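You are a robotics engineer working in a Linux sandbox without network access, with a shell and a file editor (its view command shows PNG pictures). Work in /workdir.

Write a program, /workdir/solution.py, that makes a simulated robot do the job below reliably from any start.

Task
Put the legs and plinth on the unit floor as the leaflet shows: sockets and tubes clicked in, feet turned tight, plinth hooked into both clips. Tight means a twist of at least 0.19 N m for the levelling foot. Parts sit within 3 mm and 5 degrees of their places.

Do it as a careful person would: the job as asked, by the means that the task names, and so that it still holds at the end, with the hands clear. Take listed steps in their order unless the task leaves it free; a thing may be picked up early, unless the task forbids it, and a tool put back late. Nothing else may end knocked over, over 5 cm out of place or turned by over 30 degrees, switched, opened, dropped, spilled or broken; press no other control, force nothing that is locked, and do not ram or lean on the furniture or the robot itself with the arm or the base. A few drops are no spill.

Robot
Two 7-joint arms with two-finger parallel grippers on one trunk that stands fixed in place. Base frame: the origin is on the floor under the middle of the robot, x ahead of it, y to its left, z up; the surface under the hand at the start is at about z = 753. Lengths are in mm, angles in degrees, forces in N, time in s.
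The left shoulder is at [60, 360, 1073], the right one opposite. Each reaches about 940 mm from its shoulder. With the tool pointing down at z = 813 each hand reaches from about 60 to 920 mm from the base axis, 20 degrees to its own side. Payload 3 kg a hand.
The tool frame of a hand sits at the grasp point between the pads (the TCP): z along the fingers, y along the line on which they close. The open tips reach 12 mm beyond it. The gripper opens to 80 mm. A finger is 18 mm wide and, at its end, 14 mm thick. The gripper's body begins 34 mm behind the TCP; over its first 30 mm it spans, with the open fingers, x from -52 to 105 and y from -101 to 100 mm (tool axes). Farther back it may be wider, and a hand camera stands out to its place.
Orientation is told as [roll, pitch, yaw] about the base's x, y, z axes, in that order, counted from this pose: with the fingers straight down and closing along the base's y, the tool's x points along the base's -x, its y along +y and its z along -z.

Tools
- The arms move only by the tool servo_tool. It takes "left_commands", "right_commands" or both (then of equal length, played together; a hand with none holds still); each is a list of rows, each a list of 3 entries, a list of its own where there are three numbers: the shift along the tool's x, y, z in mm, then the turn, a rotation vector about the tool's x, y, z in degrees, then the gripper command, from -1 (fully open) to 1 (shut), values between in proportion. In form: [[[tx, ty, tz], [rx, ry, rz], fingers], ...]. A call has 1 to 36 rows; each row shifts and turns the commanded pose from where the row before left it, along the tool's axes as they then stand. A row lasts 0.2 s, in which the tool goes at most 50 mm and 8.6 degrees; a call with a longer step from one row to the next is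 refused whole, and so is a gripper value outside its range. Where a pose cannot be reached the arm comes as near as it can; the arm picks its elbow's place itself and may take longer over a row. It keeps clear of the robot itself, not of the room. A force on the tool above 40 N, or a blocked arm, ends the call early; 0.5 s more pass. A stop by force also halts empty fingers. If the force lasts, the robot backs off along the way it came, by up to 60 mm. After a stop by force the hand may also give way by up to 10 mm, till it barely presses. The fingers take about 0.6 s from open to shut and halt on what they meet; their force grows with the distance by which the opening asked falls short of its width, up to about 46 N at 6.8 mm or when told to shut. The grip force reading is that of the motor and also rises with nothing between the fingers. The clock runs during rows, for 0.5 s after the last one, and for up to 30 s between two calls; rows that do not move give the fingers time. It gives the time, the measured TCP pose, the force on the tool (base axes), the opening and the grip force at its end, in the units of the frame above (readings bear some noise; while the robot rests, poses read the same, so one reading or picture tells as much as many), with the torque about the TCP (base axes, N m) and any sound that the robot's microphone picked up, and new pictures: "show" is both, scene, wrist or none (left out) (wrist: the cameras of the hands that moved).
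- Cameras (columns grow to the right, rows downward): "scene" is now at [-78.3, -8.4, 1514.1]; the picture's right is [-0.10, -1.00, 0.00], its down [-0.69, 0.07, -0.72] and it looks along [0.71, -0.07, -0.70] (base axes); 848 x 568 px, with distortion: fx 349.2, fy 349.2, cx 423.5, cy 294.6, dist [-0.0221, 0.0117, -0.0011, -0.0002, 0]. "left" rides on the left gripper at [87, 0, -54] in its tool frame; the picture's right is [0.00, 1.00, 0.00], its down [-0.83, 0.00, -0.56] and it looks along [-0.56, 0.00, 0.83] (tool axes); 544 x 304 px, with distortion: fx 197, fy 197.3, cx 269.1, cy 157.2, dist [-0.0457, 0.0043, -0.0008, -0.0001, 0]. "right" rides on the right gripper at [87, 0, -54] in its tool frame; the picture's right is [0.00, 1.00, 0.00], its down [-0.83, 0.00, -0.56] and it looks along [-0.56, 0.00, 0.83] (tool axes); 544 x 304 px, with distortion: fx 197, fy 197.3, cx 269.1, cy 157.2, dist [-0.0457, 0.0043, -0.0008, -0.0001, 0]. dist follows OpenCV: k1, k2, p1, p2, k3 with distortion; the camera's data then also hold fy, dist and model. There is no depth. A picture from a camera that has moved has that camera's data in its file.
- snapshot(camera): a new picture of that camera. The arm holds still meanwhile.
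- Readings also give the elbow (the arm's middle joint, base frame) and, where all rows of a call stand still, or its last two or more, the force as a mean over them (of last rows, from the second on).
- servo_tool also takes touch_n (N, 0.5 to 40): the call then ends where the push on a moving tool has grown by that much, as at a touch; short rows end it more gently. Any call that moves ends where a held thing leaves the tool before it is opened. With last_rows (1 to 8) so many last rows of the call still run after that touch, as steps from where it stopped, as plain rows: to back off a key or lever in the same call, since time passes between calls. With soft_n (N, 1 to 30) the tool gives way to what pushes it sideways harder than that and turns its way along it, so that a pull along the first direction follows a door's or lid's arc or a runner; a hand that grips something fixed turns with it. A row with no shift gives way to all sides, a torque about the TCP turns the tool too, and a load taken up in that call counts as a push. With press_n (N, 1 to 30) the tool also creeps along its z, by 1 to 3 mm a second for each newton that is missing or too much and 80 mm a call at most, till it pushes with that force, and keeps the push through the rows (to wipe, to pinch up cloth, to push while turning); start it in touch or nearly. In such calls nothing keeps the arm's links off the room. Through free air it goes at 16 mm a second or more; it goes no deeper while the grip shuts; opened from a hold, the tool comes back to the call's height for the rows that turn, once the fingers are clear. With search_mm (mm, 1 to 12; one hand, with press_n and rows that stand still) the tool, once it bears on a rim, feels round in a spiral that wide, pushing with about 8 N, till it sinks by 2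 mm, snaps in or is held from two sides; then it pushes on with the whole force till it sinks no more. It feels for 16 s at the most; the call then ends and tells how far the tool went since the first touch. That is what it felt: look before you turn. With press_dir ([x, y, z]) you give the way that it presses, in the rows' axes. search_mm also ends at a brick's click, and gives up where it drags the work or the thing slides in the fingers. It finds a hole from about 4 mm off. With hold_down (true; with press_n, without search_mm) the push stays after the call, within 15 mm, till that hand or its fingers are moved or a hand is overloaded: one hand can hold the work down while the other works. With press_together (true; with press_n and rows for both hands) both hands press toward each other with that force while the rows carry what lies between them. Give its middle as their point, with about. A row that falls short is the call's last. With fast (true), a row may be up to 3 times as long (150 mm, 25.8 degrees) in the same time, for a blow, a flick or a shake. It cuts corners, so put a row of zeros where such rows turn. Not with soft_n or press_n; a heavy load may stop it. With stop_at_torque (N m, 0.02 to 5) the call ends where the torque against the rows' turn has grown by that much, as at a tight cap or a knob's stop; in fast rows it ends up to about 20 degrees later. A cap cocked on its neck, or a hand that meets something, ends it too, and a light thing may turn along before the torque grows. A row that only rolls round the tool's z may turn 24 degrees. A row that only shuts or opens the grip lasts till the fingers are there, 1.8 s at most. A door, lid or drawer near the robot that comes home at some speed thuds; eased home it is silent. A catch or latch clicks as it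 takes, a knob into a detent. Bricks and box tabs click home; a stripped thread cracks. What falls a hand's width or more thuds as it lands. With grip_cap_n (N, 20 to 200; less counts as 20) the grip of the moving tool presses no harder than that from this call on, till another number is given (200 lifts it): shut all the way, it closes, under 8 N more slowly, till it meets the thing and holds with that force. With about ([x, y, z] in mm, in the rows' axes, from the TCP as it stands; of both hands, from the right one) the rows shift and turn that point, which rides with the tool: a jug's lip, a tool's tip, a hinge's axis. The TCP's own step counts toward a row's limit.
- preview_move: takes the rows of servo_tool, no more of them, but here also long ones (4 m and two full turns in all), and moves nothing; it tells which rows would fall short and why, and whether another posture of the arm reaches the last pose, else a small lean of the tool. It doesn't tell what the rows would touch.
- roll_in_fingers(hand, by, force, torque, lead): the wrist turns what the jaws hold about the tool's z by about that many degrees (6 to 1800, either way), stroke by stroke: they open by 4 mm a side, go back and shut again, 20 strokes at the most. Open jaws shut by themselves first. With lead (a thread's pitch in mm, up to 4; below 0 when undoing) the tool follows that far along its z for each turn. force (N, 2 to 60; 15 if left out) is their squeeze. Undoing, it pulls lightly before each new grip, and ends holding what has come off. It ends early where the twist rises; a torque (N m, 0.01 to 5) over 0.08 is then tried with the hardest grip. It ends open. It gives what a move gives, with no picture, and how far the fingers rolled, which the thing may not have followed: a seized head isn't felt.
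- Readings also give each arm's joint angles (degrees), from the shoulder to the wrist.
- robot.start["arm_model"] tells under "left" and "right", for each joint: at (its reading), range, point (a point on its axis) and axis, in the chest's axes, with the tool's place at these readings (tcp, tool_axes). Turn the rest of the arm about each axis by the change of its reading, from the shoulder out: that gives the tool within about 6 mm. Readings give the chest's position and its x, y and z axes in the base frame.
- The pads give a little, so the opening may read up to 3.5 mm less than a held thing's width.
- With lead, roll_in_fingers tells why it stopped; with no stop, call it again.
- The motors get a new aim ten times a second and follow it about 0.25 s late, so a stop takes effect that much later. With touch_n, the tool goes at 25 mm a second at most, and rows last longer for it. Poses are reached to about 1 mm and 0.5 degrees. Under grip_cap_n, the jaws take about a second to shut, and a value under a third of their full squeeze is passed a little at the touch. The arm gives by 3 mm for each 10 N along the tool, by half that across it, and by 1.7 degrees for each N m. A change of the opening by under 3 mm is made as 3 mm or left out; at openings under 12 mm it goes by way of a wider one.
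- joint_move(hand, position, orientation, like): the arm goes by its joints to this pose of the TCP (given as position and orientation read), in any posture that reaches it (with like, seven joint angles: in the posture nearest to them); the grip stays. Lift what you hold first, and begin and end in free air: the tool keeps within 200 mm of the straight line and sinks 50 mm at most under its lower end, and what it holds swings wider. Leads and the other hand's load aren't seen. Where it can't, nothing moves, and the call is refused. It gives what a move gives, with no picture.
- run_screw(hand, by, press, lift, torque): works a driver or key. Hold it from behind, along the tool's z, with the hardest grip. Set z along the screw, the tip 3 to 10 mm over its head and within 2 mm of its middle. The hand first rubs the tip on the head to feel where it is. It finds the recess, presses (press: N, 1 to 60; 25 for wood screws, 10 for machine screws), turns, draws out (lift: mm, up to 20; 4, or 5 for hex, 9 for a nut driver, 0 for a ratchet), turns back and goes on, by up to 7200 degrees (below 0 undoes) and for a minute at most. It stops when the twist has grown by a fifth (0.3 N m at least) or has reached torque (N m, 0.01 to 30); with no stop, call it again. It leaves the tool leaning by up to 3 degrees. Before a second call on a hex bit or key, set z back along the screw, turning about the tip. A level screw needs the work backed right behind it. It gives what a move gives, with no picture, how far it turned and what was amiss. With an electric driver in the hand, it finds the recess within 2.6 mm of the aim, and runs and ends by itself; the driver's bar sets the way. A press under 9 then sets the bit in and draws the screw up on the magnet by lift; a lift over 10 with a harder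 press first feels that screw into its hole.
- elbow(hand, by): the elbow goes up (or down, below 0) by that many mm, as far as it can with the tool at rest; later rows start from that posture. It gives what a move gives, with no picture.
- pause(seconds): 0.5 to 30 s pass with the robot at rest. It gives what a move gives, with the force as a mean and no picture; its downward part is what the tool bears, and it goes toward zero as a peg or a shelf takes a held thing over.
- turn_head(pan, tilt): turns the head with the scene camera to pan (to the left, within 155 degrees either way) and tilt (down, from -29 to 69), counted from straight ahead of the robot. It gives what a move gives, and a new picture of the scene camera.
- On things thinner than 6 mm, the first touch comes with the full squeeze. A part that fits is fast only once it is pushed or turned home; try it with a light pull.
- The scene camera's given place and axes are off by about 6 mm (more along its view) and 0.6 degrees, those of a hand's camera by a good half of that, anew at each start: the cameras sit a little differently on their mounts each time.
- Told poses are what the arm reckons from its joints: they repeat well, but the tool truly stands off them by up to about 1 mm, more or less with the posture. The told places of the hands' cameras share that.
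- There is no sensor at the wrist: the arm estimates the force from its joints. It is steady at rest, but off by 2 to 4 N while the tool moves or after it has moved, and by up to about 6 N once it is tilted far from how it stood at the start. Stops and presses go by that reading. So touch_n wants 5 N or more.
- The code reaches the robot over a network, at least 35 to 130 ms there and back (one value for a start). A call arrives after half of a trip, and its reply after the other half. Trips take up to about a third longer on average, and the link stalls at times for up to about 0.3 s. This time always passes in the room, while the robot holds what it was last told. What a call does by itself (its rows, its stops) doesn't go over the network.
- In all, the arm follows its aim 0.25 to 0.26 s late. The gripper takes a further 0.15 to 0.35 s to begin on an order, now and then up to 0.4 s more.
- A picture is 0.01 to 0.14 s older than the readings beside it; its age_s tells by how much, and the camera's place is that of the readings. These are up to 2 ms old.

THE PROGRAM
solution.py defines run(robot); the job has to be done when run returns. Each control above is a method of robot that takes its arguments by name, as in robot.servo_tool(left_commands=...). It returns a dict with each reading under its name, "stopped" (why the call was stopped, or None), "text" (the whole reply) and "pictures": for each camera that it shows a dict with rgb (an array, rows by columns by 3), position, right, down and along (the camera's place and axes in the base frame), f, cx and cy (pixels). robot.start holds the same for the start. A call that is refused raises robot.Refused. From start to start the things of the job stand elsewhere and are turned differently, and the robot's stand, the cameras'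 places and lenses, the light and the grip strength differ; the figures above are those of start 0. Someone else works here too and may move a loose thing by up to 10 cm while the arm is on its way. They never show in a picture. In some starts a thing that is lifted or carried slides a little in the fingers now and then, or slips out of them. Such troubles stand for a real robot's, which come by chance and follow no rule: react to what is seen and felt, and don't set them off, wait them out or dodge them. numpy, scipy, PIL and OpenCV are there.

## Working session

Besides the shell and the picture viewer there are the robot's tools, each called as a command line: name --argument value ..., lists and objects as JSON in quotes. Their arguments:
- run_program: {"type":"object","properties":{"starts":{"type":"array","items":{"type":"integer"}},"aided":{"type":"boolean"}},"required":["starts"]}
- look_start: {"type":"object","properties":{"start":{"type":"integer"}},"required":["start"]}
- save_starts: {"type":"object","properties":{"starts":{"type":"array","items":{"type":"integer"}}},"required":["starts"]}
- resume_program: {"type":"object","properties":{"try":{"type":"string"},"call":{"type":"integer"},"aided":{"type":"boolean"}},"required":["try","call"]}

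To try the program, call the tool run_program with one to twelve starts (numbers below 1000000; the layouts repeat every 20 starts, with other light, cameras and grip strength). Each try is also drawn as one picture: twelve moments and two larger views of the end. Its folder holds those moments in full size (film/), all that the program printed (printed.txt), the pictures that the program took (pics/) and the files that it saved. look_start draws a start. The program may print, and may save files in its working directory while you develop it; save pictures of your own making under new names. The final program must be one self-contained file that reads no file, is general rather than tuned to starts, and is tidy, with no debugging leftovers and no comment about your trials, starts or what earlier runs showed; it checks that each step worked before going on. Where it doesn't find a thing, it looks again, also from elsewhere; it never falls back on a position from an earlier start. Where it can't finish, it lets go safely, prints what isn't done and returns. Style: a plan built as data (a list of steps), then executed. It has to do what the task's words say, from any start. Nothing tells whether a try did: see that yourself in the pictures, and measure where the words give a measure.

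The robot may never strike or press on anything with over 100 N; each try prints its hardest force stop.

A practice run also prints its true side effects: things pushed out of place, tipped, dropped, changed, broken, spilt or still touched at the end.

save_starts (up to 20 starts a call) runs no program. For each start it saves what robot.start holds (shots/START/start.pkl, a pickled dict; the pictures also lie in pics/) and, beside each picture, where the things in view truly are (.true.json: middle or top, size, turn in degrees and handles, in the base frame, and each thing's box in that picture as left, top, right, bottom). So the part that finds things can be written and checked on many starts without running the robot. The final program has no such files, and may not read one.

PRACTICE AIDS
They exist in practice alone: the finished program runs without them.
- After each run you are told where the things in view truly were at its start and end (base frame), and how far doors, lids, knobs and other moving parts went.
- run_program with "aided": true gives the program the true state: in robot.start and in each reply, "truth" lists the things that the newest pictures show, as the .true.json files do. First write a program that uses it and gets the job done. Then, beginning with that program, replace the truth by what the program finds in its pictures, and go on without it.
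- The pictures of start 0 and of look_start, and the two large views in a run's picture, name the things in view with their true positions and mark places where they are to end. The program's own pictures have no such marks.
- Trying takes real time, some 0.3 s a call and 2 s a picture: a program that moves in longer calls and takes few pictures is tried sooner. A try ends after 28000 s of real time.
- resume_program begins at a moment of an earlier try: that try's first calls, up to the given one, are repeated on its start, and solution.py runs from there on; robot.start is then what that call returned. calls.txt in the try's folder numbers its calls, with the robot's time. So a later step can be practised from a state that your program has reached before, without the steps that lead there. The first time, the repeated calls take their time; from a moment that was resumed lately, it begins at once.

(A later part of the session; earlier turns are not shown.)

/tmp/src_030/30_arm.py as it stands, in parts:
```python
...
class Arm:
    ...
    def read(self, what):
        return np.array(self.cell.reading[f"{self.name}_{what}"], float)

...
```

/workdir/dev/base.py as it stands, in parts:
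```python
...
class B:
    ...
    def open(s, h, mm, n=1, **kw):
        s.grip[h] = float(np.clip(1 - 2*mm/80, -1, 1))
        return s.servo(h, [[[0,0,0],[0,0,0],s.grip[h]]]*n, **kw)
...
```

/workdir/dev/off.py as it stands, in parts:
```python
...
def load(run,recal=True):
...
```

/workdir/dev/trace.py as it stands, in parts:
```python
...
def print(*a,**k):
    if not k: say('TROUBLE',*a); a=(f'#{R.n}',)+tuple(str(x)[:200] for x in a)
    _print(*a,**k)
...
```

```bash
cd /workdir; for s in 22 25 29 32 33; do echo == $s; awk '/STEP hook/{f=1} f' runs/031_start$s/log.txt | grep -E "PINS|see_plinth|see_eye|measure_grip|take plinth|TROUBLE|MOVE|SABO|search_mm|ttilt.*g 7" | cut -c1-200 | head -24; done
```

```text
== 22
    PINS OFF None
    MOVE fit 0.0s ('right', 'plinth [722.8, -451.2, 807.3] tilt 0 yaw -90.2 ERR [-2.2, -0.2, 0.3] ttilt 0 tyaw -90.0', [0.0, -62.0, 94.0], 'pitch', 30, 'twists', [-13, -83], 'spare', [281, 5])
    PRIOR take plinth [722.8, -451.2, 807.3] tilt 0 yaw -90.2 ERR [-2.2, -0.2, 0.3] ttilt 0 tyaw -90.0
    MATCH measure_grip plinth [843.6, -62.7, 837.0] tilt 0 yaw -0.0 ERR [0.6, -3.7, 2.0] ttilt 1 tyaw 0.0 q 0.50
SABOTAGE x
TROUBLE Trying to hook the plinth into both clips: the right arm does not reach its aim.
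    PINS OFF None
    MOVE fit 0.0s ('right', 'plinth [848.1, -61.7, 873.9] tilt 0 yaw -0.1 ERR [5.1, -2.7, 38.9] ttilt 1 tyaw 0.0', [-2.0, -59.0, 93.0], 'pitch', 30, 'twists', [-80, -83], 'spare', [0, 6])
    MATCH measure_grip plinth [840.1, -54.9, 831.1] tilt 1 yaw -0.1 ERR [1.1, 1.1, 1.1] ttilt 0 tyaw 0.0 q 0.49
    MATCH see_plinth plinth [839.0, -60.9, 806.5] tilt 0 yaw -0.8 ERR [-1.0, 1.1, -0.5] ttilt 0 tyaw 0.0 q 0.53
    MATCH see_eye clip [803.9, 39.7, 808.3] tilt 0 yaw -2.3 ERR [-0.1, 1.7, -0.7] ttilt 1 tyaw -3.0 q 0.59
    MATCH see_eye clip [801.6, -158.0, 808.3] tilt 0 yaw -2.6 ERR [-2.4, 0.0, -0.7] ttilt 1 tyaw -4.0 q 0.57
    PINS OFF [-2.09, -1.28, 0.0]
    MATCH see_plinth plinth [841.1, -59.8, 806.9] tilt 0 yaw -0.7 ERR [-0.9, 1.2, -0.1] ttilt 0 tyaw 0.0 q 0.54
    MATCH see_eye clip [804.4, 39.3, 808.3] tilt 0 yaw -1.7 ERR [-0.6, 1.3, -0.7] ttilt 0 tyaw -1.0 q 0.61
    MATCH see_eye clip [802.4, -157.9, 808.3] tilt 0 yaw -1.6 ERR [-2.6, 0.1, -0.7] ttilt 1 tyaw -2.0 q 0.58
    PINS OFF [-0.02, -0.03, 0.0]
TROUBLE Done: sockets and tubes clicked in, feet tight, plinth hooked into both clips.
== 25
    PINS OFF None
    MOVE fit 0.0s ('right', 'plinth [724.9, -450.5, 807.5] tilt 0 yaw -90.1 ERR [-0.1, 0.5, 0.5] ttilt 0 tyaw -90.0', [0.0, -62.0, 94.0], 'pitch', 30, 'twists', [-13, -83], 'spare', [279, 3])
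    PRIOR take plinth [724.9, -450.5, 807.5] tilt 0 yaw -90.1 ERR [-0.1, 0.5, 0.5] ttilt 0 tyaw -90.0
    MATCH measure_grip plinth [843.4, -60.3, 832.3] tilt 0 yaw -0.2 ERR [1.4, 0.7, 0.3] ttilt 1 tyaw 0.0 q 0.63
    MATCH see_plinth plinth [843.1, -59.9, 807.6] tilt 0 yaw 0.2 ERR [0.1, 2.1, 0.6] ttilt 0 tyaw 0.0 q 0.59
    MATCH see_eye clip [805.2, 38.4, 808.5] tilt 0 yaw -4.7 ERR [0.2, 0.4, 0.5] ttilt 0 tyaw -4.0 q 0.64
    MATCH see_eye clip [804.8, -157.9, 808.5] tilt 0 yaw -1.4 ERR [-1.2, 1.1, 0.5] ttilt 0 tyaw -2.0 q 0.57
    PINS OFF [0.27, -0.51, 0.0]
TROUBLE Done: sockets and tubes clicked in, feet tight, plinth hooked into both clips.
== 29
    PINS OFF None
    MOVE fit 0.0s ('right', 'plinth [725.2, -451.5, 807.4] tilt 0 yaw -90.3 ERR [0.2, -0.5, 0.4] ttilt 0 tyaw -90.0', [0.0, -62.0, 94.0], 'pitch', 30, 'twists', [-13, -83], 'spare', [278, 4])
    PRIOR take plinth [725.2, -451.5, 807.4] tilt 0 yaw -90.3 ERR [0.2, -0.5, 0.4] ttilt 0 tyaw -90.0
    MATCH measure_grip plinth [840.9, -60.8, 831.6] tilt 0 yaw -0.4 ERR [-1.1, -0.8, -0.4] ttilt 0 tyaw 0.0 q 0.67
    MATCH see_plinth plinth [843.1, -61.0, 806.3] tilt 1 yaw 0.4 ERR [1.1, -1.0, -0.7] ttilt 0 tyaw 0.0 q 0.49
    MATCH see_eye clip [803.8, 33.8, 808.4] tilt 0 yaw -19.5 ERR [-1.2, 0.8, 0.4] ttilt 2 tyaw -18.0 q 0.61
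    PINS OFF None
    MOVE fit 0.0s ('right', 'plinth [843.1, -61.0, 806.3] tilt 1 yaw 0.4 ERR [1.1, -1.0, -0.7] ttilt 0 tyaw 0.0', [0.0, -62.0, 94.0], 'pitch', 30, 'twists', [-84, -83], 'spare', [5, 4])
    PRIOR take plinth [843.1, -61.0, 806.3] tilt 1 yaw 0.4 ERR [1.1, -1.0, -0.7] ttilt 0 tyaw 0.0
    MATCH see_eye clip [804.4, 32.7, 808.4] tilt 0 yaw -17.7 ERR [-0.6, -0.3, 0.4] ttilt 2 tyaw -18.0 q 0.78
    MATCH see_eye clip [780.3, 36.8, 808.4] tilt 0 yaw 175.9 ERR [-0.7, -0.2, -0.6] ttilt 2 tyaw 178.0 q 0.73
    MATCH see_eye clip [780.2, 36.3, 808.4] tilt 0 yaw 179.2 ERR [-0.8, -0.7, -0.6] ttilt 2 tyaw 178.0 q 0.71
    MATCH see_eye clip [785.1, 48.5, 808.4] tilt 0 yaw 117.6 ERR [-0.9, 0.5, 0.4] ttilt 0 tyaw 118.0 q 0.61
    MATCH see_eye clip [802.5, 37.7, 808.4] tilt 0 yaw 0.8 ERR [-1.5, -0.3, 0.4] ttilt 0 tyaw 1.0 q 0.68
    MATCH see_eye clip [802.7, 36.8, 808.4] tilt 0 yaw 0.8 ERR [-1.3, -1.2, 0.4] ttilt 0 tyaw 1.0 q 0.76
    MATCH see_eye clip [802.6, 37.9, 808.4] tilt 0 yaw 0.9 ERR [-1.4, -0.1, 0.4] ttilt 0 tyaw 1.0 q 0.66
    MATCH see_eye clip [802.9, 37.5, 808.4] tilt 0 yaw 0.2 ERR [-1.1, -0.5, 0.4] ttilt 0 tyaw 1.0 q 0.81
    MATCH see_eye clip [806.3, -158.3, 808.4] tilt 0 yaw -1.3 ERR [1.3, -0.3, 0.4] ttilt 0 tyaw 0.0 q 0.73
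    MOVE fit 0.0s ('right', 'plinth [705.2, -59.2, 807.4] tilt 0 yaw -15.3 ERR [1.2, 1.8, 0.4] ttilt 0 tyaw -11.0', [0.0, -62.0, 94.0], 'pitch', 30, 'twists', [-67, -83], 'spare', [176, 4])
    PRIOR take plinth [705.2, -59.2, 807.4] tilt 0 yaw -15.3 ERR [1.2, 1.8, 0.4] ttilt 0 tyaw -11.0
    MATCH measure_grip plinth [840.3, -62.6, 832.3] tilt 1 yaw -0.3 ERR [-0.7, -0.6, 0.3] ttilt 1 tyaw 0.0 q 0.67
    MATCH see_plinth plinth [842.5, -61.0, 806.7] tilt 0 yaw 0.2 ERR [0.5, 0.0, -0.3] ttilt 0 tyaw 0.0 q 0.55
    MATCH see_eye clip [804.1, 38.2, 808.4] tilt 0 yaw -1.4 ERR [-0.9, 1.2, 0.4] ttilt 1 tyaw 0.0 q 0.57
    MATCH see_eye clip [804.7, -158.2, 808.4] tilt 0 yaw 1.0 ERR [-0.3, 0.8, -0.6] ttilt 1 tyaw 0.0 q 0.64
== 32
    PINS OFF None
    MOVE fit 0.0s ('right', 'plinth [723.6, -453.2, 806.9] tilt 0 yaw -90.0 ERR [-1.4, -2.2, -0.1] ttilt 0 tyaw -90.0', [0.0, -62.0, 94.0], 'pitch', 30, 'twists', [-14, -83], 'spare', [279, 5])
    PRIOR take plinth [723.6, -453.2, 806.9] tilt 0 yaw -90.0 ERR [-1.4, -2.2, -0.1] ttilt 0 tyaw -90.0
    MATCH measure_grip plinth [840.7, -61.3, 836.6] tilt 0 yaw 0.3 ERR [-0.3, -0.3, 2.6] ttilt 0 tyaw 0.0 q 0.59
SABOTAGE xin
  #755 1263.0 r3 {'press_n': 8,'search_mm': 7} p=[851.3,-122.5,851.7] o=[1.3,-33.4,85.1] F=[0.5,2.9,-2.9] Mz=0.26 op=16.0 q467=[45.0,59.3,-82.0] ['the right tool went since the first touch: [6.4,-4.4,
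TROUBLE Trying to hook the plinth into both clips: the plinth's pins did not go into the eyes.
    PINS OFF None
    MOVE rest [737. 202. 758.] 0 0.2s ('right', 'plinth [846.9, -57.2, 859.3] tilt 3 yaw -4.2 ERR [5.9, 3.8, 25.3] ttilt 0 tyaw 0.0', [-0.0, -63.0, 90.0], 'pitch', 30, 'twists', [-79, -65], 'spare', [
        plinth [731.6, 195.4, 806.9] tilt 0 yaw 0.4 ERR [1.6, -5.6, -0.1] ttilt 0 tyaw 0.0 q 0.78 g 758
    MOVE rest [712. -60. 758.] 0 0.6s ('left', 'plinth [731.6, 195.4, 806.9] tilt 0 yaw 0.4 ERR [1.6, -5.6, -0.1] ttilt 0 tyaw 0.0', [0.0, 62.0, 94.0], 'pitch', 0, 'twists', [81, 45], 'spare', [120, 7
    PRIOR take plinth [731.6, 195.4, 806.9] tilt 0 yaw 0.4 ERR [1.6, -5.6, -0.1] ttilt 0 tyaw 0.0
        plinth [718.9, -61.3, 806.9] tilt 0 yaw -165.1 ERR [16.9, -4.3, -0.1] ttilt 0 tyaw 15.0 q 0.75 g 758
    MOVE fit 0.0s ('right', 'plinth [718.9, -61.3, 806.9] tilt 0 yaw -165.1 ERR [16.9, -4.3, -0.1] ttilt 0 tyaw 15.0', [0.0, -62.0, 94.0], 'pitch', 30, 'twists', [-69, 97], 'spare', [45, 5])
    PRIOR take plinth [718.9, -61.3, 806.9] tilt 0 yaw -165.1 ERR [16.9, -4.3, -0.1] ttilt 0 tyaw 15.0
    MATCH see_eye clip [801.0, 37.5, 807.9] tilt 0 yaw -2.7 ERR [-2.0, 1.5, -1.1] ttilt 1 tyaw -4.0 q 0.66
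    MATCH see_eye clip [793.4, 51.1, 807.9] tilt 0 yaw 74.4 ERR [-2.6, 2.1, -0.1] ttilt 0 tyaw 73.0 q 0.78
    MATCH see_eye clip [797.7, 51.3, 807.9] tilt 0 yaw 72.9 ERR [1.7, 2.3, -0.1] ttilt 0 tyaw 73.0 q 0.80
    MATCH see_eye clip [797.4, 49.1, 807.9] tilt 0 yaw 71.5 ERR [1.4, 0.1, -0.1] ttilt 0 tyaw 73.0 q 0.75
    MATCH see_eye clip [804.6, 37.6, 807.9] tilt 0 yaw 1.7 ERR [0.6, -0.4, -0.1] ttilt 0 tyaw 3.0 q 0.71
    MATCH see_eye clip [802.4, 38.6, 807.9] tilt 0 yaw 1.1 ERR [-1.6, 0.6, -0.1] ttilt 0 tyaw 2.0 q 0.66
    MATCH see_eye clip [803.2, -158.0, 807.9] tilt 0 yaw 3.0 ERR [-1.8, -1.0, -0.1] ttilt 1 tyaw 3.0 q 0.75
    MATCH see_eye clip [803.1, -159.7, 807.9] tilt 0 yaw 0.4 ERR [-1.9, -0.7, -0.1] ttilt 1 tyaw 0.0 q 0.68
    MOVE fit 0.0s ('right', 'plinth [705.1, -61.1, 806.9] tilt 1 yaw 14.9 ERR [6.1, 10.9, 26.9] ttilt 90 tyaw 178.0', [0.0, -62.0, 94.0], 'pitch', 30, 'twists', [-95, -83], 'spare', [96, 5])
== 33
    PINS OFF None
    MOVE fit 0.0s ('right', 'plinth [726.0, -451.9, 807.3] tilt 0 yaw -90.0 ERR [1.0, -0.9, 0.3] ttilt 0 tyaw -90.0', [0.0, -62.0, 94.0], 'pitch', 30, 'twists', [-14, -83], 'spare', [278, 3])
    PRIOR take plinth [726.0, -451.9, 807.3] tilt 0 yaw -90.0 ERR [1.0, -0.9, 0.3] ttilt 0 tyaw -90.0
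    MATCH measure_grip plinth [843.6, -60.6, 833.8] tilt 0 yaw 0.2 ERR [0.6, 0.4, -0.2] ttilt 0 tyaw 0.0 q 0.62
SABOTAGE drop
TROUBLE Trying to hook the plinth into both clips: the right arm does not reach its aim.
    PINS OFF None
    MOVE fit 0.0s ('right', 'plinth [848.0, -55.7, 865.4] tilt 1 yaw 0.1 ERR [5.0, 5.3, 31.4] ttilt 0 tyaw 0.0', [-1.0, -62.0, 95.0], 'pitch', 30, 'twists', [-81, -83], 'spare', [0, 4])
    MATCH see_eye clip [803.0, 38.2, 808.3] tilt 0 yaw 0.5 ERR [-1.0, 0.2, 0.3] ttilt 0 tyaw 1.0 q 0.68
    MATCH see_eye clip [805.5, -159.0, 808.3] tilt 0 yaw -0.6 ERR [0.5, -1.0, 0.3] ttilt 1 tyaw 0.0 q 0.70
    MOVE fit 0.0s ('right', 'plinth [707.0, -58.2, 807.3] tilt 0 yaw -15.0 ERR [17.0, -3.2, 3.3] ttilt 20 tyaw -14.0', [0.0, -62.0, 94.0], 'pitch', 30, 'twists', [-67, -83], 'spare', [174, 3])
    PRIOR take plinth [707.0, -58.2, 807.3] tilt 0 yaw -15.0 ERR [17.0, -3.2, 3.3] ttilt 20 tyaw -14.0
TROUBLE Trying to hook the plinth into both clips: the plinth is no longer where it was.
        plinth [691.3, -55.0, 803.9] tilt 20 yaw -14.3 ERR [1.3, 0.0, -0.1] ttilt 20 tyaw -14.0 q 0.59 g 758
        plinth [691.4, -55.1, 804.1] tilt 20 yaw -14.3 ERR [1.4, -0.1, 0.1] ttilt 20 tyaw -14.0 q 0.65 g 758
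    PINS OFF None
    MOVE None 0.0s None
    MOVE None 0.0s None
TROUBLE Trying to hook the plinth into both clips: there is no way to take a plinth to its place.
    PINS OFF None
    MOVE None 0.0s None
    MOVE None 0.0s None
TROUBLE Trying to hook the plinth into both clips: there is no way to take a plinth to its place.
    PINS OFF None
```

```bash
cd /workdir; for r in 020_start2 021_start15; do echo == $r; grep -n -B12 -A8 "plinth slipped" runs/$r/log.txt | cut -c1-240 | head -70; done; cat runs/021_start2/printed.txt runs/017_start7/printed.txt| cut -c1-150
```

```text
== 020_start2
1064-  #845 1510.9 r19  p=[694.7,-72.9,925.7] o=[8.7,-5.0,-35.7] F=[-3.2,0.7,2.8] Mz=-0.04 op=27.8 q467=[100.9,39.0,56.1] 
1065-  #846 picture right
1066-    FIND ['plinth'] 1 0.3s
1067-        plinth [704.9, -57.5, 807.5] tilt 0 yaw -14.6 ERR [-1.1, 2.5, 0.5] ttilt 0 tyaw -15.0 q 0.69 g 758
1068-    MOVE rest [714. -61. 758.] 0 3.7s ('right', 'plinth [704.9, -57.5, 807.5] tilt 0 yaw -14.6 ERR [-1.1, 2.5, 0.5] ttilt 0 tyaw -15.0', [0.0, -62.0, 94.0], 'pitch', 0, 'twists', [-55, -55], 'spare', [126, 126])
1069-  #848 1519.5 r19  p=[698.0,-119.4,888.7] o=[-0.2,0.3,75.3] F=[-1.3,0.0,1.5] Mz=-0.03 op=27.8 q467=[95.5,49.7,-49.1] 
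1070-  #849 picture right
1071-    PRIOR take plinth [704.9, -57.5, 807.5] tilt 0 yaw -14.6 ERR [-1.1, 2.5, 0.5] ttilt 0 tyaw -15.0
1072-    MATCH measure plinth [704.4, -58.6, 807.5] tilt 0 yaw -14.8 ERR [-1.6, 1.4, 0.5] ttilt 0 tyaw -15.0 q 0.56
1073-  #850 1521.3 r5  p=[696.9,-120.3,853.2] o=[-0.2,0.3,75.2] F=[-2.6,-0.2,2.4] Mz=0.03 op=27.8 q467=[96.0,46.1,-48.7] 
1074-  #851 1522.3 r1  p=[697.0,-120.4,853.2] o=[-0.2,0.3,75.2] F=[-2.8,-0.2,2.5] Mz=0.02 op=15.9 q467=[96.0,46.1,-48.7] 
1075-  #852 1523.4 r3  p=[696.5,-120.6,889.2] o=[-0.2,0.3,75.3] F=[-2.0,-0.5,2.1] Mz=0.13 op=0.0 q467=[96.0,49.5,-49.1] ['stopped in row 3 (right hand): the held thing left the tool; the commanded pose is now the measured one']
1076:TROUBLE Trying to hook the plinth into both clips: the plinth slipped out of the right hand.
1077-  #853 1524.2 l1  p=[420.3,599.6,1023.4] o=[0.1,0.2,33.8] F=[0.1,-1.0,-1.3] Mz=-0.01 op=80.1 q467=[143.6,53.5,8.9] 
1078-  #854 1525.3 r1  p=[696.6,-120.5,889.0] o=[-0.2,0.3,75.2] F=[-1.9,-0.4,2.0] Mz=0.12 op=16.1 q467=[96.0,49.5,-49.1] 
1079-  #855 1526.9 r5  p=[696.2,-120.3,934.2] o=[-0.2,0.3,75.2] F=[-2.3,-0.3,3.1] Mz=0.0 op=16.1 q467=[95.1,54.2,-49.7] 
1080-  #857 1531.8 r21  p=[644.0,-50.2,973.4] o=[9.3,-3.5,-45.2] F=[-3.2,1.0,-0.7] Mz=0.09 op=16.1 q467=[108.4,41.1,72.4] 
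1081-  #858 picture right
1082-  #860 1535.2 r13  p=[637.4,-89.7,969.7] o=[0.1,-10.2,25.0] F=[-1.8,0.8,1.4] Mz=-0.02 op=16.1 q467=[114.3,38.4,1.9] 
1083-  #861 picture right
1084-  #863 1538.6 r13  p=[672.4,-109.7,973.2] o=[-9.3,-3.3,95.3] F=[-2.4,1.6,1.2] Mz=0.03 op=16.1 q467=[108.1,41.5,-67.8] 
--
1305-  #1061 1829.4 r19  p=[694.8,-73.2,925.9] o=[8.4,-5.2,-35.6] F=[-2.1,0.4,2.0] Mz=0.0 op=27.8 q467=[100.7,39.6,53.2] 
1306-  #1062 picture right
1307-    FIND ['plinth'] 1 0.4s
1308-        plinth [704.7, -58.4, 807.5] tilt 0 yaw -14.6 ERR [-1.3, 1.6, 0.5] ttilt 0 tyaw -15.0 q 0.66 g 758
1309-    MOVE rest [714. -61. 758.] 0 3.8s ('right', 'plinth [704.7, -58.4, 807.5] tilt 0 yaw -14.6 ERR [-1.3, 1.6, 0.5] ttilt 0 tyaw -15.0', [0.0, -62.0, 94.0], 'pitch', 0, 'twists', [-55, -55], 'spare', [126, 126])
1310-  #1064 1838.2 r19  p=[697.3,-120.1,888.1] o=[-0.1,0.1,75.5] F=[-0.6,-0.4,1.4] Mz=0.08 op=27.8 q467=[95.9,49.1,-52.9] 
1311-  #1065 picture right
1312-    PRIOR take plinth [704.7, -58.4, 807.5] tilt 0 yaw -14.6 ERR [-1.3, 1.6, 0.5] ttilt 0 tyaw -15.0
1313-    MATCH measure plinth [704.1, -59.6, 807.5] tilt 0 yaw -14.8 ERR [-1.9, 0.4, 0.5] ttilt 0 tyaw -15.0 q 0.57
1314-  #1066 1840.0 r5  p=[696.1,-121.7,852.7] o=[-0.1,0.1,75.4] F=[-3.2,-1.2,0.1] Mz=0.06 op=27.8 q467=[96.5,45.4,-52.7] 
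1315-  #1067 1841.2 r1  p=[696.2,-121.7,852.7] o=[-0.2,0.1,75.0] F=[-2.1,-0.2,0.2] Mz=0.03 op=15.9 q467=[96.5,45.4,-52.2] 
1316-  #1068 1842.5 r3  p=[696.6,-121.4,889.4] o=[-0.1,0.1,74.9] F=[-2.4,1.1,0.4] Mz=0.12 op=0.0 q467=[96.3,49.0,-52.3] ['stopped in row 3 (right hand): the held thing left the tool; the commanded pose is now the measured one']
1317:TROUBLE Trying to hook the plinth into both clips: the plinth slipped out of the right hand.
1318-  #1069 1843.7 r1  p=[696.6,-121.3,889.5] o=[-0.1,0.1,74.9] F=[-2.5,1.0,0.4] Mz=0.13 op=16.1 q467=[96.3,49.0,-52.3] 
1319-  #1070 1845.2 r5  p=[696.3,-121.2,933.5] o=[-0.1,0.1,74.9] F=[-0.9,-0.1,1.8] Mz=0.0 op=16.1 q467=[95.4,53.6,-52.5] 
1320-  #1072 1850.1 r21  p=[645.3,-50.6,971.9] o=[9.4,-3.7,-45.3] F=[-0.5,-0.1,0.7] Mz=0.01 op=16.1 q467=[108.3,40.9,70.1] 
1321-  #1073 picture right
1322-  #1075 1853.5 r13  p=[638.6,-89.8,969.0] o=[-0.1,-10.1,25.1] F=[-3.4,-0.3,0.8] Mz=0.06 op=16.1 q467=[114.1,38.4,-0.1] 
1323-  #1076 picture right
1324-  #1078 1856.9 r13  p=[673.2,-110.6,972.5] o=[-9.4,-3.2,95.4] F=[-2.0,-1.2,1.9] Mz=0.1 op=16.1 q467=[108.2,41.1,-71.1] 
1325-  #1079 picture right
== 021_start15
811-STEP hook the plinth into both clips # 620
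812-  #621 1134.0 l29  p=[418.2,598.1,1023.8] o=[-0.2,-0.3,34.0] F=[0.0,-1.3,-0.3] Mz=0.1 op=71.5 q467=[144.5,52.3,4.3] 
813-  #622 1135.0 l2  p=[420.0,600.5,1023.5] o=[0.1,0.2,33.4] F=[-0.6,-1.2,0.0] Mz=0.03 op=71.5 q467=[143.7,52.8,3.8] 
814-    MOVE fit 0.0s ('right', 'plinth [724.3, -452.7, 808.0] tilt 0 yaw -89.9 ERR [-0.7, -1.7, 1.0] ttilt 0 tyaw -90.0', [0.0, -62.0, 94.0], 'pitch', 30, 'twists', [-14, -83], 'spare', [279, 4])
815-  #624 1136.2 r1  p=[421.0,-600.1,1023.0] o=[-0.1,0.2,-33.7] F=[-1.0,-0.7,1.9] Mz=-0.04 op=27.6 q467=[143.6,52.8,4.7] 
816-  #625 1139.7 r14  p=[662.9,-461.7,888.5] o=[-0.1,-29.9,0.0] F=[-0.1,0.8,0.4] Mz=-0.21 op=27.6 q467=[129.4,-1.4,-49.5] 
817-  #626 picture right
818-    PRIOR take plinth [724.3, -452.7, 808.0] tilt 0 yaw -89.9 ERR [-0.7, -1.7, 1.0] ttilt 0 tyaw -90.0
819-    MATCH measure plinth [724.2, -452.9, 808.0] tilt 0 yaw -89.9 ERR [-0.8, -1.9, 1.0] ttilt 0 tyaw -90.0 q 0.63
820-  #627 1141.5 r5  p=[662.9,-461.8,852.3] o=[-0.1,-29.9,0.0] F=[-0.5,0.4,0.6] Mz=-0.19 op=27.6 q467=[127.8,-6.6,-53.5] 
821-  #628 1142.8 r1  p=[662.9,-461.2,852.5] o=[0.2,-29.8,0.0] F=[2.7,2.7,2.5] Mz=-0.24 op=16.1 q467=[127.8,-6.4,-53.5] 
822-  #629 1143.8 r3  p=[662.7,-461.8,888.3] o=[0.1,-29.8,0.0] F=[0.5,0.6,-0.9] Mz=-0.17 op=0.0 q467=[129.4,-1.2,-49.3] ['stopped in row 3 (right hand): the held thing left the tool; the commanded pose is now the measured one']
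823:TROUBLE Trying to hook the plinth into both clips: the plinth slipped out of the right hand.
824-  #630 1145.0 l1  p=[420.3,600.3,1023.4] o=[0.1,0.2,33.5] F=[-0.4,-1.3,-0.6] Mz=0.04 op=79.6 q467=[143.7,52.8,3.8] 
825-  #631 1146.0 r1  p=[662.8,-461.8,888.2] o=[0.1,-29.8,0.0] F=[0.3,0.4,-0.3] Mz=-0.16 op=16.1 q467=[129.4,-1.2,-49.3] 
826-  #632 1147.6 r5  p=[662.2,-461.2,933.0] o=[0.1,-29.8,0.0] F=[0.8,0.7,0.9] Mz=-0.25 op=16.1 q467=[131.1,4.5,-41.4] 
827-  #634 1151.3 r15  p=[678.8,-413.7,973.6] o=[9.2,-3.5,-78.4] F=[1.0,0.3,-0.7] Mz=-0.11 op=16.1 q467=[117.5,38.6,66.7] 
828-  #635 picture right
829-  #637 1154.7 r13  p=[651.5,-442.7,970.7] o=[0.0,-10.0,-8.0] F=[-0.3,1.3,0.5] Mz=-0.08 op=16.1 q467=[123.0,36.1,-3.9] 
830-  #638 picture right
831-  #640 1158.1 r13  p=[669.0,-478.2,973.9] o=[-9.3,-3.5,62.2] F=[0.6,-0.2,-0.7] Mz=-0.09 op=16.1 q467=[117.8,38.1,-76.3] 
#75 Trying to click in the front right socket: the socket slipped out of the right hand.
#141 Trying to click in the back left socket: the socket slipped out of the left hand.
#727 Trying to hook the plinth into both clips: a pin of the plinth has missed its clip.
#780 Trying to hook the plinth into both clips: the plinth is no longer where it was.
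#836 Trying to hook the plinth into both clips: the fingers did not get hold of the plinth.
#999 Trying to hook the plinth into both clips: cannot find a plinth.
#1114 Trying to hook the plinth into both clips: the plinth is no longer where it was.
#1138 Trying to hook the plinth into both clips: the plinth is no longer where it was.
#1140 Not done: hook the plinth into both clips.
#114 Trying to click in the back left socket: the socket did not click in.
#249 Trying to slip a clip onto the front right tube: the clip is no longer where it was.
#275 Trying to slip a clip onto the front right tube: the clip slipped out of the right hand.
#305 Trying to slip a clip onto the front right tube: the clip did not slide down to the collar.
#657 Trying to hook the plinth into both clips: the plinth is no longer where it was.
#675 Trying to hook the plinth into both clips: there is no way to take a plinth to its place.
#678 Trying to hook the plinth into both clips: there is no way to take a plinth to its place.
#679 Trying to hook the plinth into both clips: there is no way to take a plinth to its place.
#680 Trying to hook the plinth into both clips: there is no way to take a plinth to its place.
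#682 Not done: hook the plinth into both clips.
```

```bash
cd /workdir; for f in runs/0{15,17,20,21,22,23,25,30,31}*/log.txt; do grep -q DROPPED $f && continue; grep -B3 "slipped out" $f | grep -E "^  #|TROUBLE" | python3 -c "
import sys,re
L=sys.stdin.read().split('\n'); 
for i,l in enumerate(L):
    if 'slipped out' in l:
        prev=[re.sub(r' o=.*?op=',' op=',re.sub(r'q467=\S+','',x.strip()))[:95] for x in L[max(0,i-2):i]]
        print('$f'[5:17],l.split(': the ')[1][:7],' || '.join(prev))
"; done
```

```text
015_start1/l tube sl #126 218.1 l1  p=[420.3,600.0,1023.1] op=71.9  || #127 219.7 r5  p=[599.8,-299.2,891.8] op=0.0 
017_start0/l socket  #87 161.7 l3  p=[685.7,203.4,817.2] op=40.0  || #88 163.1 l16  p=[674.4,136.4,838.2] op=0.0  ['stopped in row 4 (left hand): the held thing lef
017_start1/l socket  #106 199.8 l3  p=[620.3,40.2,834.8] op=0.0  ['stopped in row 1 (left hand): the held thing left
017_start1/l socket  #135 237.1 r1  p=[420.5,-599.5,1023.0] op=79.8  || #137 238.7 l4  p=[619.3,38.7,840.9] op=28.2  ['stopped in row 4 (left hand): the held thing lef
017_start1/l tube sl #213 366.8 r1  p=[685.2,-298.5,811.1] op=32.0  || #214 368.1 r3  p=[685.4,-299.0,847.6] op=0.0  ['stopped in row 3 (right hand): the held thing l
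017_start3/l socket  #67 116.2 r3  p=[600.3,202.7,818.1] op=40.1  || #68 119.1 r17  p=[739.2,-56.4,838.7] op=0.0  ['stopped in row 12 (right hand): the held thing l
017_start3/l tube sl #164 286.6 r1  p=[598.3,-299.9,809.5] op=31.9  || #165 287.7 r3  p=[598.4,-300.2,845.3] op=0.0  ['stopped in row 3 (right hand): the held thing l
017_start6/l socket  #66 115.0 r1  p=[600.3,201.9,779.8] op=40.3  || #67 116.2 r3  p=[600.2,201.7,815.4] op=0.0  ['stopped in row 3 (right hand): the held thing lef
017_start7/l clip sl #274 446.9 r3  p=[686.8,-386.4,812.2] op=4.9  || #275 448.5 r17  p=[674.2,-311.1,863.1] op=0.0  ['stopped in row 5 (right hand): the held thing 
020_start11/ tube sl #184 380.8 r1  p=[772.1,-300.5,808.8] op=31.8  || #185 382.1 r3  p=[771.6,-300.2,844.9] op=0.0  ['stopped in row 3 (right hand): the held thing l
020_start2/l plinth  #851 1522.3 r1  p=[697.0,-120.4,853.2] op=15.9  || #852 1523.4 r3  p=[696.5,-120.6,889.2] op=0.0  ['stopped in row 3 (right hand): the held thing 
020_start2/l plinth  #1067 1841.2 r1  p=[696.2,-121.7,852.7] op=15.9  || #1068 1842.5 r3  p=[696.6,-121.4,889.4] op=0.0  ['stopped in row 3 (right hand): the held thing
020_start6/l socket  #114 236.9 l3  p=[617.2,38.6,801.6] op=40.6  || #115 238.4 l8 {'press_n': 8} p=[617.4,38.2,791.4] op=0.0  ['stopped in row 5 (left hand): the h
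020_start9/l socket  #113 226.5 l1  p=[771.0,202.1,782.7] op=40.6  || #114 227.7 l3  p=[771.0,202.0,819.6] op=30.6  ['stopped in row 3 (left hand): the held thing le
020_start9/l tube sl #218 426.3 r1  p=[768.8,-299.9,809.7] op=31.1  || #219 427.6 r3  p=[768.8,-299.9,845.4] op=0.0  ['stopped in row 3 (right hand): the held thing l
021_start15/ plinth  #628 1142.8 r1  p=[662.9,-461.2,852.5] op=16.1  || #629 1143.8 r3  p=[662.7,-461.8,888.3] op=0.0  ['stopped in row 3 (right hand): the held thing 
021_start2/l socket  #74 152.2 r3  p=[600.1,203.5,819.3] op=40.0  || #75 153.6 r17  p=[632.3,141.8,838.8] op=0.0  ['stopped in row 4 (right hand): the held thing le
021_start2/l socket  #140 287.7 l1  p=[770.0,201.1,785.2] op=40.0  || #141 288.9 l3  p=[770.1,200.0,821.2] op=29.9  ['stopped in row 3 (left hand): the held thing le
023_start40/ tube sl #155 306.9 r3  p=[598.5,-301.1,845.2] op=32.0  || #156 308.7 r11  p=[686.0,-235.6,861.7] op=0.0  ['stopped in row 6 (right hand): the held thing 
023_start42/ tube sl #203 403.1 r1  p=[683.7,-301.5,808.7] op=32.0  || #204 404.4 r3  p=[684.4,-301.4,844.2] op=22.1  ['stopped in row 3 (right hand): the held thing 
023_start42/ tube sl #265 494.3 r1  p=[855.1,-301.6,810.0] op=32.0  || #266 495.7 r3  p=[855.1,-301.8,845.8] op=0.0  ['stopped in row 3 (right hand): the held thing l
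023_start47/ clip sl #232 413.3 r3  p=[680.1,-388.9,811.0] op=65.5  || #233 415.2 r15  p=[690.7,-248.9,831.6] op=15.6  ['stopped in row 7 (right hand): the held thing
025_start702 tube sl #171 340.7 r1  p=[684.0,-302.2,809.4] op=31.9  || #172 342.1 r3  p=[684.5,-301.9,844.7] op=0.0  ['stopped in row 3 (right hand): the held thing l
030_start29/ tube sl #204 363.3 r1  p=[772.7,-298.4,808.9] op=31.5  || #205 364.7 r3  p=[772.4,-298.3,844.8] op=0.0  ['stopped in row 3 (right hand): the held thing l
030_start29/ clip sl #339 577.5 r3  p=[690.7,-394.5,812.4] op=65.5  || #340 579.6 r14  p=[736.5,-295.7,872.5] op=10.8  ['heard: thud','stopped in row 8 (right hand): 
031_start22/ tube sl #187 350.2 r3  p=[681.6,-300.0,845.3] op=31.7  || #188 351.7 r8  p=[637.9,-201.5,862.1] op=0.0  ['stopped in row 6 (right hand): the held thing l
031_start22/ tube sl #216 402.2 r3  p=[767.0,-300.2,845.8] op=31.5  || #217 404.4 r10  p=[645.1,-183.1,861.6] op=0.0  ['stopped in row 8 (right hand): the held thing 
031_start25/ tube sl #230 398.2 r3  p=[854.1,-298.8,845.7] op=31.3  || #231 399.5 r19  p=[853.8,-299.0,907.8] op=0.0  ['stopped in row 3 (right hand): the held thing 
031_start29/ socket  #107 215.0 l3  p=[683.9,201.1,819.1] op=40.0  || #108 217.8 l16  p=[634.0,-71.1,839.4] op=0.0  ['stopped in row 12 (left hand): the held thing l
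031_start33/ socket  #80 150.2 r3  p=[602.1,202.4,818.8] op=40.0  || #81 154.2 r17  p=[795.0,-157.7,839.4] op=30.0  ['stopped in row 17 (right hand): the held thing
031_start33/ tube sl #232 409.6 r3  p=[770.1,-300.6,844.7] op=32.0  || #233 411.8 r16  p=[692.8,-130.0,861.1] op=0.0  ['stopped in row 9 (right hand): the held thing 
031_start33/ clip sl #320 559.0 r1  p=[649.1,-383.9,775.3] op=65.6  || #321 560.2 r3  p=[648.4,-384.1,811.5] op=47.2  ['stopped in row 3 (right hand): the held thing 
```

```bash
cd /workdir; grep -n picture runs/030_start33/log.txt | tail -14; python3 - <<'E'
import pickle,numpy as np,cv2,glob
fs=sorted(glob.glob('runs/030_start33/v*.pkl'))
ims=[]
for f in [x for x in fs if 'right' in x and 46<int(x.split('/v')[1][:4])<60]+[x for x in fs if int(x.split('/v')[1][:4])>690][:3]:
    d=pickle.load(open(f,'rb')); im=d['pic']['rgb'].copy(); cv2.putText(im,f[-14:],(5,20),0,0.6,(255,0,0),2); ims.append(im)
ims=ims[:6]
cv2.imwrite('/tmp/a.png',np.vstack([np.hstack(ims[:3]),np.hstack(ims[3:6])])[...,::-1])
E
```

```text
912:  #714 picture right
921:  #719 picture right
933:  #730 picture left
935:  #733 picture left
937:  #736 picture left
939:  #739 picture left
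956:  #753 picture left
959:  #757 picture left
961:  #760 picture left
963:  #763 picture left
968:  #769 picture right
970:  #772 picture right
972:  #775 picture right
974:  #778 picture right
```

View /tmp/a.png

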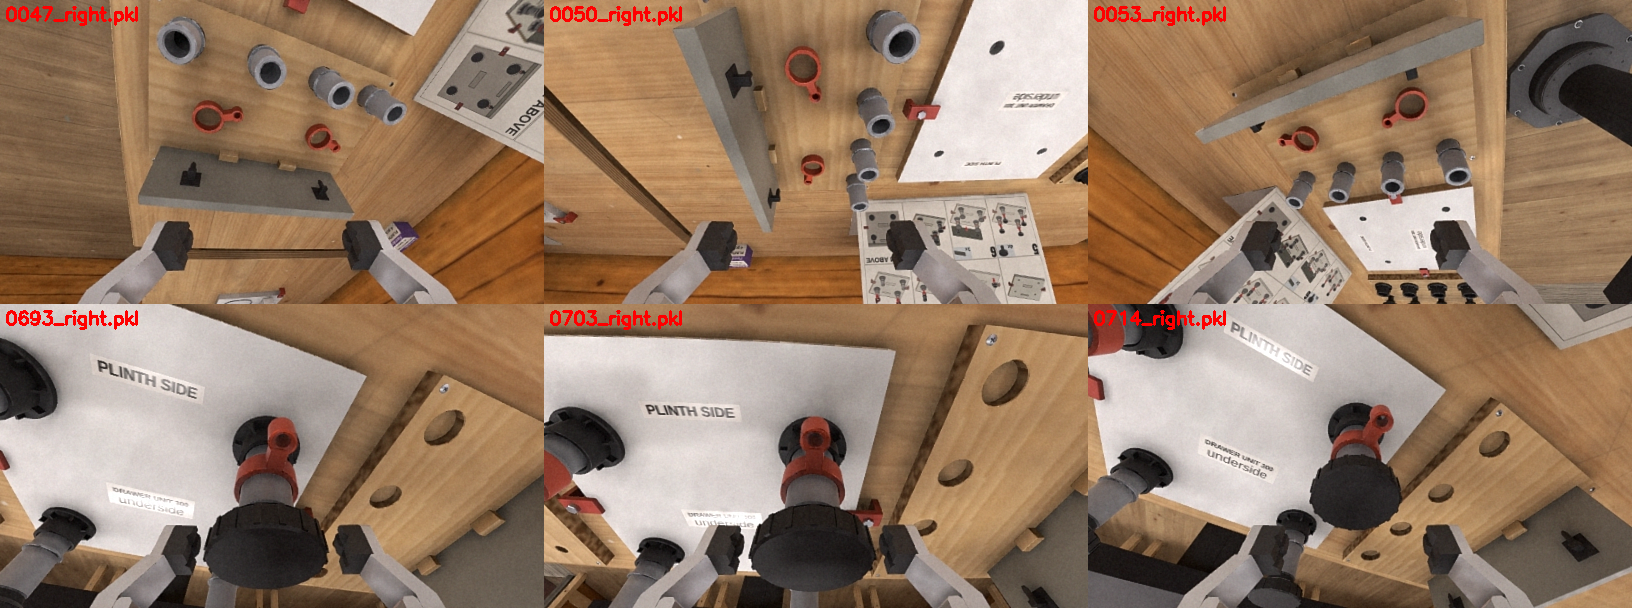

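```bash
cd /workdir; ls dev; cat dev/off.py; grep -n -E "STEP hook|leaflet|clamp|plinth \[.* g 7" runs/030_start33/log.txt runs/030_start28/log.txt | cut -c1-170; sed -n 715,722p runs/030_start33/calls.txt | cut -c1-200
```

```text
aided.py
at.sh
base.py
c0.pkl
cal.py
cams.pkl
collect.py
data.py
drop.py
e1.py
e2.py
e3.py
e30.py
e31.py
e32.py
e33.py
e34.py
e35.py
e36.py
e37.py
e38.py
e39.py
e4.py
e40.py
e41.py
e42.py
e43.py
e44.py
e45.py
e46.py
e5.py
ed.py
final_024.py
hard.py
jm.py
lg.sh
mk.sh
mont.py
off.py
raw.py
sab.py
sinks.py
sol_trace_015.py
sol_trace_017.py
t.py
t0.py
t1.py
t11.py
t2.py
t3.py
t4.py
t5.py
t6.py
t7.py
t702.py
t702b.py
t8.py
tcal.py
tclip.py
tdraw.py
tdrop.py
tfind.py
tfoot.py
tfoot2.py
tight.py
tmem.py
tpl.py
tplan.py
tpress.py
trace.py
trec.py
trec2.py
tref.py
tref2.py
tset.py
tsurvey.py
unused.py
vis.py
from tplan import *
import os
SH={s.name:s for s in (SOCKET,TUBE,FOOT,CLIP,PLINTH,CLAMP,LEAFLET,HOLE)}
NAME={'socket':'leg socket','tube':'leg tube','foot':'levelling foot','clip':'plinth clip','plinth':'plinth board'}
def load(run,recal=True):
    S={d['n']:d for d in shots(run)}; C=pickle.load(open(f'/workdir/runs/{run}/cams.pkl','rb')); cams={}
    for k,(w,f) in C['cams'].items(): cams[k]=Camera(); cams[k].white=w; cams[k].fix=f
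    floor=Body(FLOOR,C['floor'].copy()); bias=0
    if recal:
        n1=int(re.search(r'STEP find the parts # (\d+)',open(f'/workdir/runs/{run}/log.txt').read())[1])
        bias=floor.pose[2,3]-758; floor.pose[2,3]=758
        for c in cams.values(): c.fix=np.eye(4)
        calibrate([mkview(m,d,cams[d['cam']]) for n,d in S.items() if n<=n1 and d['cam']!='scene'],floor)
    return S,cams,floor,bias
def truth(d,b):
    if b.shape is HOLE: return min((np.add(h,(720,-60,758)) for h in HOLES.values()),key=lambda h:length(h-b.middle))
    T=[t for t in d['truth'] if t['name']==NAME[b.shape.name]]
    return np.array(min(T,key=lambda t:length(t['centre']-b.middle))['centre']) if T else None
runs/030_start33/log.txt:38:    FIND ['leaflet'] 1 0.2s
runs/030_start33/log.txt:39:        leaflet [1006.4, -72.6, 873.3] tilt 27 yaw 1.2 q 0.85 g 740
runs/030_start33/log.txt:40:    FIND ['clamp'] 2 0.4s
runs/030_start33/log.txt:41:        clamp [704.5, 99.2, 749.9] tilt 1 yaw -89.3 q 0.66 g 740
runs/030_start33/log.txt:42:        clamp [706.0, -218.8, 749.3] tilt 0 yaw 90.9 q 0.66 g 740
runs/030_start33/log.txt:58:        plinth [726.0, -451.5, 807.3] tilt 0 yaw -90.1 ERR [1.0, -0.5, 0.3] ttilt 0 tyaw -90.0 q 0.71 g 758
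runs/030_start33/log.txt:915:STEP hook the plinth into both clips # 714
runs/030_start28/log.txt:39:    FIND ['leaflet'] 1 0.2s
runs/030_start28/log.txt:40:        leaflet [1013.9, -75.2, 873.4] tilt 27 yaw 8.5 q 0.85 g 740
runs/030_start28/log.txt:41:    FIND ['clamp'] 2 0.4s
runs/030_start28/log.txt:42:        clamp [705.1, 99.9, 748.7] tilt 2 yaw 90.3 q 0.72 g 740
runs/030_start28/log.txt:43:        clamp [704.5, -220.0, 748.4] tilt 2 yaw 90.6 q 0.58 g 740
runs/030_start28/log.txt:60:        plinth [723.7, -452.4, 807.4] tilt 0 yaw -90.2 ERR [-1.3, -1.4, 0.4] ttilt 0 tyaw -90.0 q 0.69 g 758
runs/030_start28/log.txt:911:STEP hook the plinth into both clips # 712
715 1156.3 s preview_move
716 1158.2 s servo_tool
717 1166.1 s servo_tool
718 1167.0 s servo_tool
719 1167.1 s snapshot
720 1168.2 s servo_tool
721 1169.2 s servo_tool
722 1170.1 s servo_tool
```

```bash
cd /workdir; cat dev/ed.py; cat dev/tplan.py | head -50; cat dev/tref2.py | head -50; cat dev/at.sh
```

```text
def sub(p,*pairs):
    p='/workdir/'+p; s=open(p).read()
    for a,b in pairs:
        assert s.count(a)==1,(p,a,s.count(a)); s=s.replace(a,b)
    open(p,'w').write(s)
def between(p,a,b,new):
    p='/workdir/'+p; s=open(p).read(); i=s.index(a); j=s.index(b,i) if b else len(s)
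    open(p,'w').write(s[:i]+new+s[j:])
from data import *
import time
m=build(*sorted(f[9:] for f in glob.glob('/workdir/src/*.py'))); globals().update({k:v for k,v in m.__dict__.items() if k[0]!='_'})
class Fake:
    start=pickle.load(open('/workdir/shots/0/start.pkl','rb'))
    def preview_move(s,**k): assert len(list(k.values())[0])<=36; return {'text':'ok'}
m.Arm.park=lambda s:None
def mkcell():
    c=Cell(Fake()); c.floor=Body(FLOOR,frame((720,-60,758))); c.boards=[c.floor]; c.add_board((-3000,-3000,-100),(3000,3000,-18)); c.add_board((-165,210,-18),(180,400,0)); c.add_board((-165,-425,-18),(175,-200,0))
    c.fixtures=[Body(LEAFLET,LEAFLET.resting(np.array([1020,-60,740.]),27,10))]+[Body(CLAMP,frame((712,y,740),turn(Z,90))) for y in(100,-220)]
    c.loose=[Body(PLINTH,frame((725,-459.5,758),turn(Z,-90)))]+[Body(CLIP,frame((x,y,758),turn(Z,a))) for x,y,a in((620,-395,-31),(820,-364,21))]
    for i in range(4):
        x=600+85*i; c.loose+=[Body(SOCKET,frame((x,202,758))),Body(FOOT,frame((x,292,743))),Body(TUBE,frame((x,-300,748)))]
    c.free_spots=[*carry(c.floor.pose,BETWEEN_LEGS),*(np.array([x,202,758.]) for x in(642.5,727.5,812.5))]
    return c
def show(r,t): return r and f"{r.arm.name} {r.part.middle.round()} tilt {r.part.tilt:.0f}->{angle_between(r.goal[:3,2],Z):.0f} at {r.goal[:3,3].round()} grip {r.grip.pose[:3,3].round()} pitch {angle_between(r.grip.pose[:3,2],-Z):.0f} twist {[round(float(r.arm.twist(p@r.grip.pose))) for p in(r.part.pose,r.goal)]} spare {[round(float(r.arm.spare_reach(p@r.grip.pose))) for p in(r.part.pose,r.goal)]} {t:.1f}s"
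def do(c,shape,corner,parts=None,v=True):
    seat=spun(c.seat(shape,corner),20 if shape is CLIP else 0); parts=parts or [p for p in c.loose if p.shape is shape]
    for k in range(5):
        t=time.time(); r=choose_move(c,parts,[spun(seat,a) for a in(ALL_ROUND if shape.round else[0])])
        if v: print(shape.name,corner,r and r.fits,show(r,time.time()-t))
        if not r: return 'X'
        r.part.pose=r.goal; parts=[r.part]
        if r.fits: c.loose.remove(r.part); c.fitted[shape,corner]=r.part; return k
    return 'L'
if __name__=='__main__':
    c=mkcell()
    for shape,cs in((SOCKET,HOLES),(TUBE,HOLES),(CLIP,PINS),(FOOT,HOLES),(PLINTH,['front'])):
        for k in cs: do(c,shape,k)
from tref import *
FIRST={'025_start615':(840,-61),'025_start805':(840,-62)}; rows=[]
for run in END:
    log=open(f'/workdir/runs/{run}/log.txt').read()
    if log.count('PINS OFF')>1 and run not in FIRST: continue
    c,p,_=full(run); S,cams,_,_=load(run,False); F=[f for f in pickle.load(open(f'/workdir/runs/{run}/fits.pkl','rb')) if f['who']=='grip'][-1]
    V=[mkview(m,S[n],cams[S[n]['cam']]) for n in F['ns']]; arm=c.arms[1]; arm.held=p; p.pose=F['pose']
    def setpose(T): c.reading=dict(c.reading,right_position=T[:3,3],right_orientation=Rotation.from_matrix(T[:3,:3]@FINGERS_DOWN).as_euler('xyz',degrees=True))
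    setpose(F['tool']); arm.grip=replace(PLINTH.grips[0],pose=inverse(p.pose)@F['tool']); measure_grip(c,arm,V)
    d=[]
    for k in PINS:
        s=c.fitted[SOCKET,k]; seen=c.measure(s,V,3,(3,3,0,0,0,0)); d.append(np.full(2,np.nan) if seen is None else (seen-s.pose)[:2,3])
    part=log[log.rindex('MATCH measure_grip'):]; part=part[:part.index('PINS OFF')]; l=[x for x in part.split('\n') if 'press_n' in x][-1]
    T=frame(eval(re.search(r' p=(\[.*?\])',l)[1]),Rotation.from_euler('xyz',eval(re.search(r' o=(\[.*?\])',l)[1]),degrees=True).as_matrix()@FINGERS_DOWN)
    bel=(p.at(T@inverse(arm.grip.pose)).middle-p.at(c.seat(PLINTH,'front')).middle)[:2]; true=np.subtract(FIRST.get(run,END[run]),(842.5,-60))
    print(run,'true',true,'believed',bel,'drift',*d,flush=True); rows.append(np.r_[true,bel,d[0],np.nanmean(d,axis=0)])
t,b,d1,d2=np.split(np.array(rows),4,axis=1)
for n,e in dict(nothing=0*b,believed=b,near=b-d1,both=b-d2).items(): d=e-t; print(f'{n:11}','mean',d.mean(0),'sd',d.std(0),'max',np.abs(d).max(0))
#!/bin/sh
# at.sh RUN FROM TO [width]: log between call numbers, short call lines
awk -v a=$2 -v b=$3 '/^  #[0-9]/{n=substr($1,2)+0} n>=a&&n<=b' /workdir/runs/$1/log.txt | grep -v "picture" | sed 's/MATCH //; s/measure_grip/grip/; s/ ttilt/ tt/; s/^ *//; s/ Mz=[^ ]*//; s/ q467=[^ ]*//; s/^\(#[0-9]*\) [0-9.]* /\1 /; s/stopped in row \([0-9]*\) ([a-z ]*): /ST /; s/the force on the tool changed.*/touch/; s/the [a-z]* tool went since the first touch/went/; s/press_n/P/; s/search_mm/S/; s/, /,/g' | tr -d "'" | cut -c1-${4:-175}
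```

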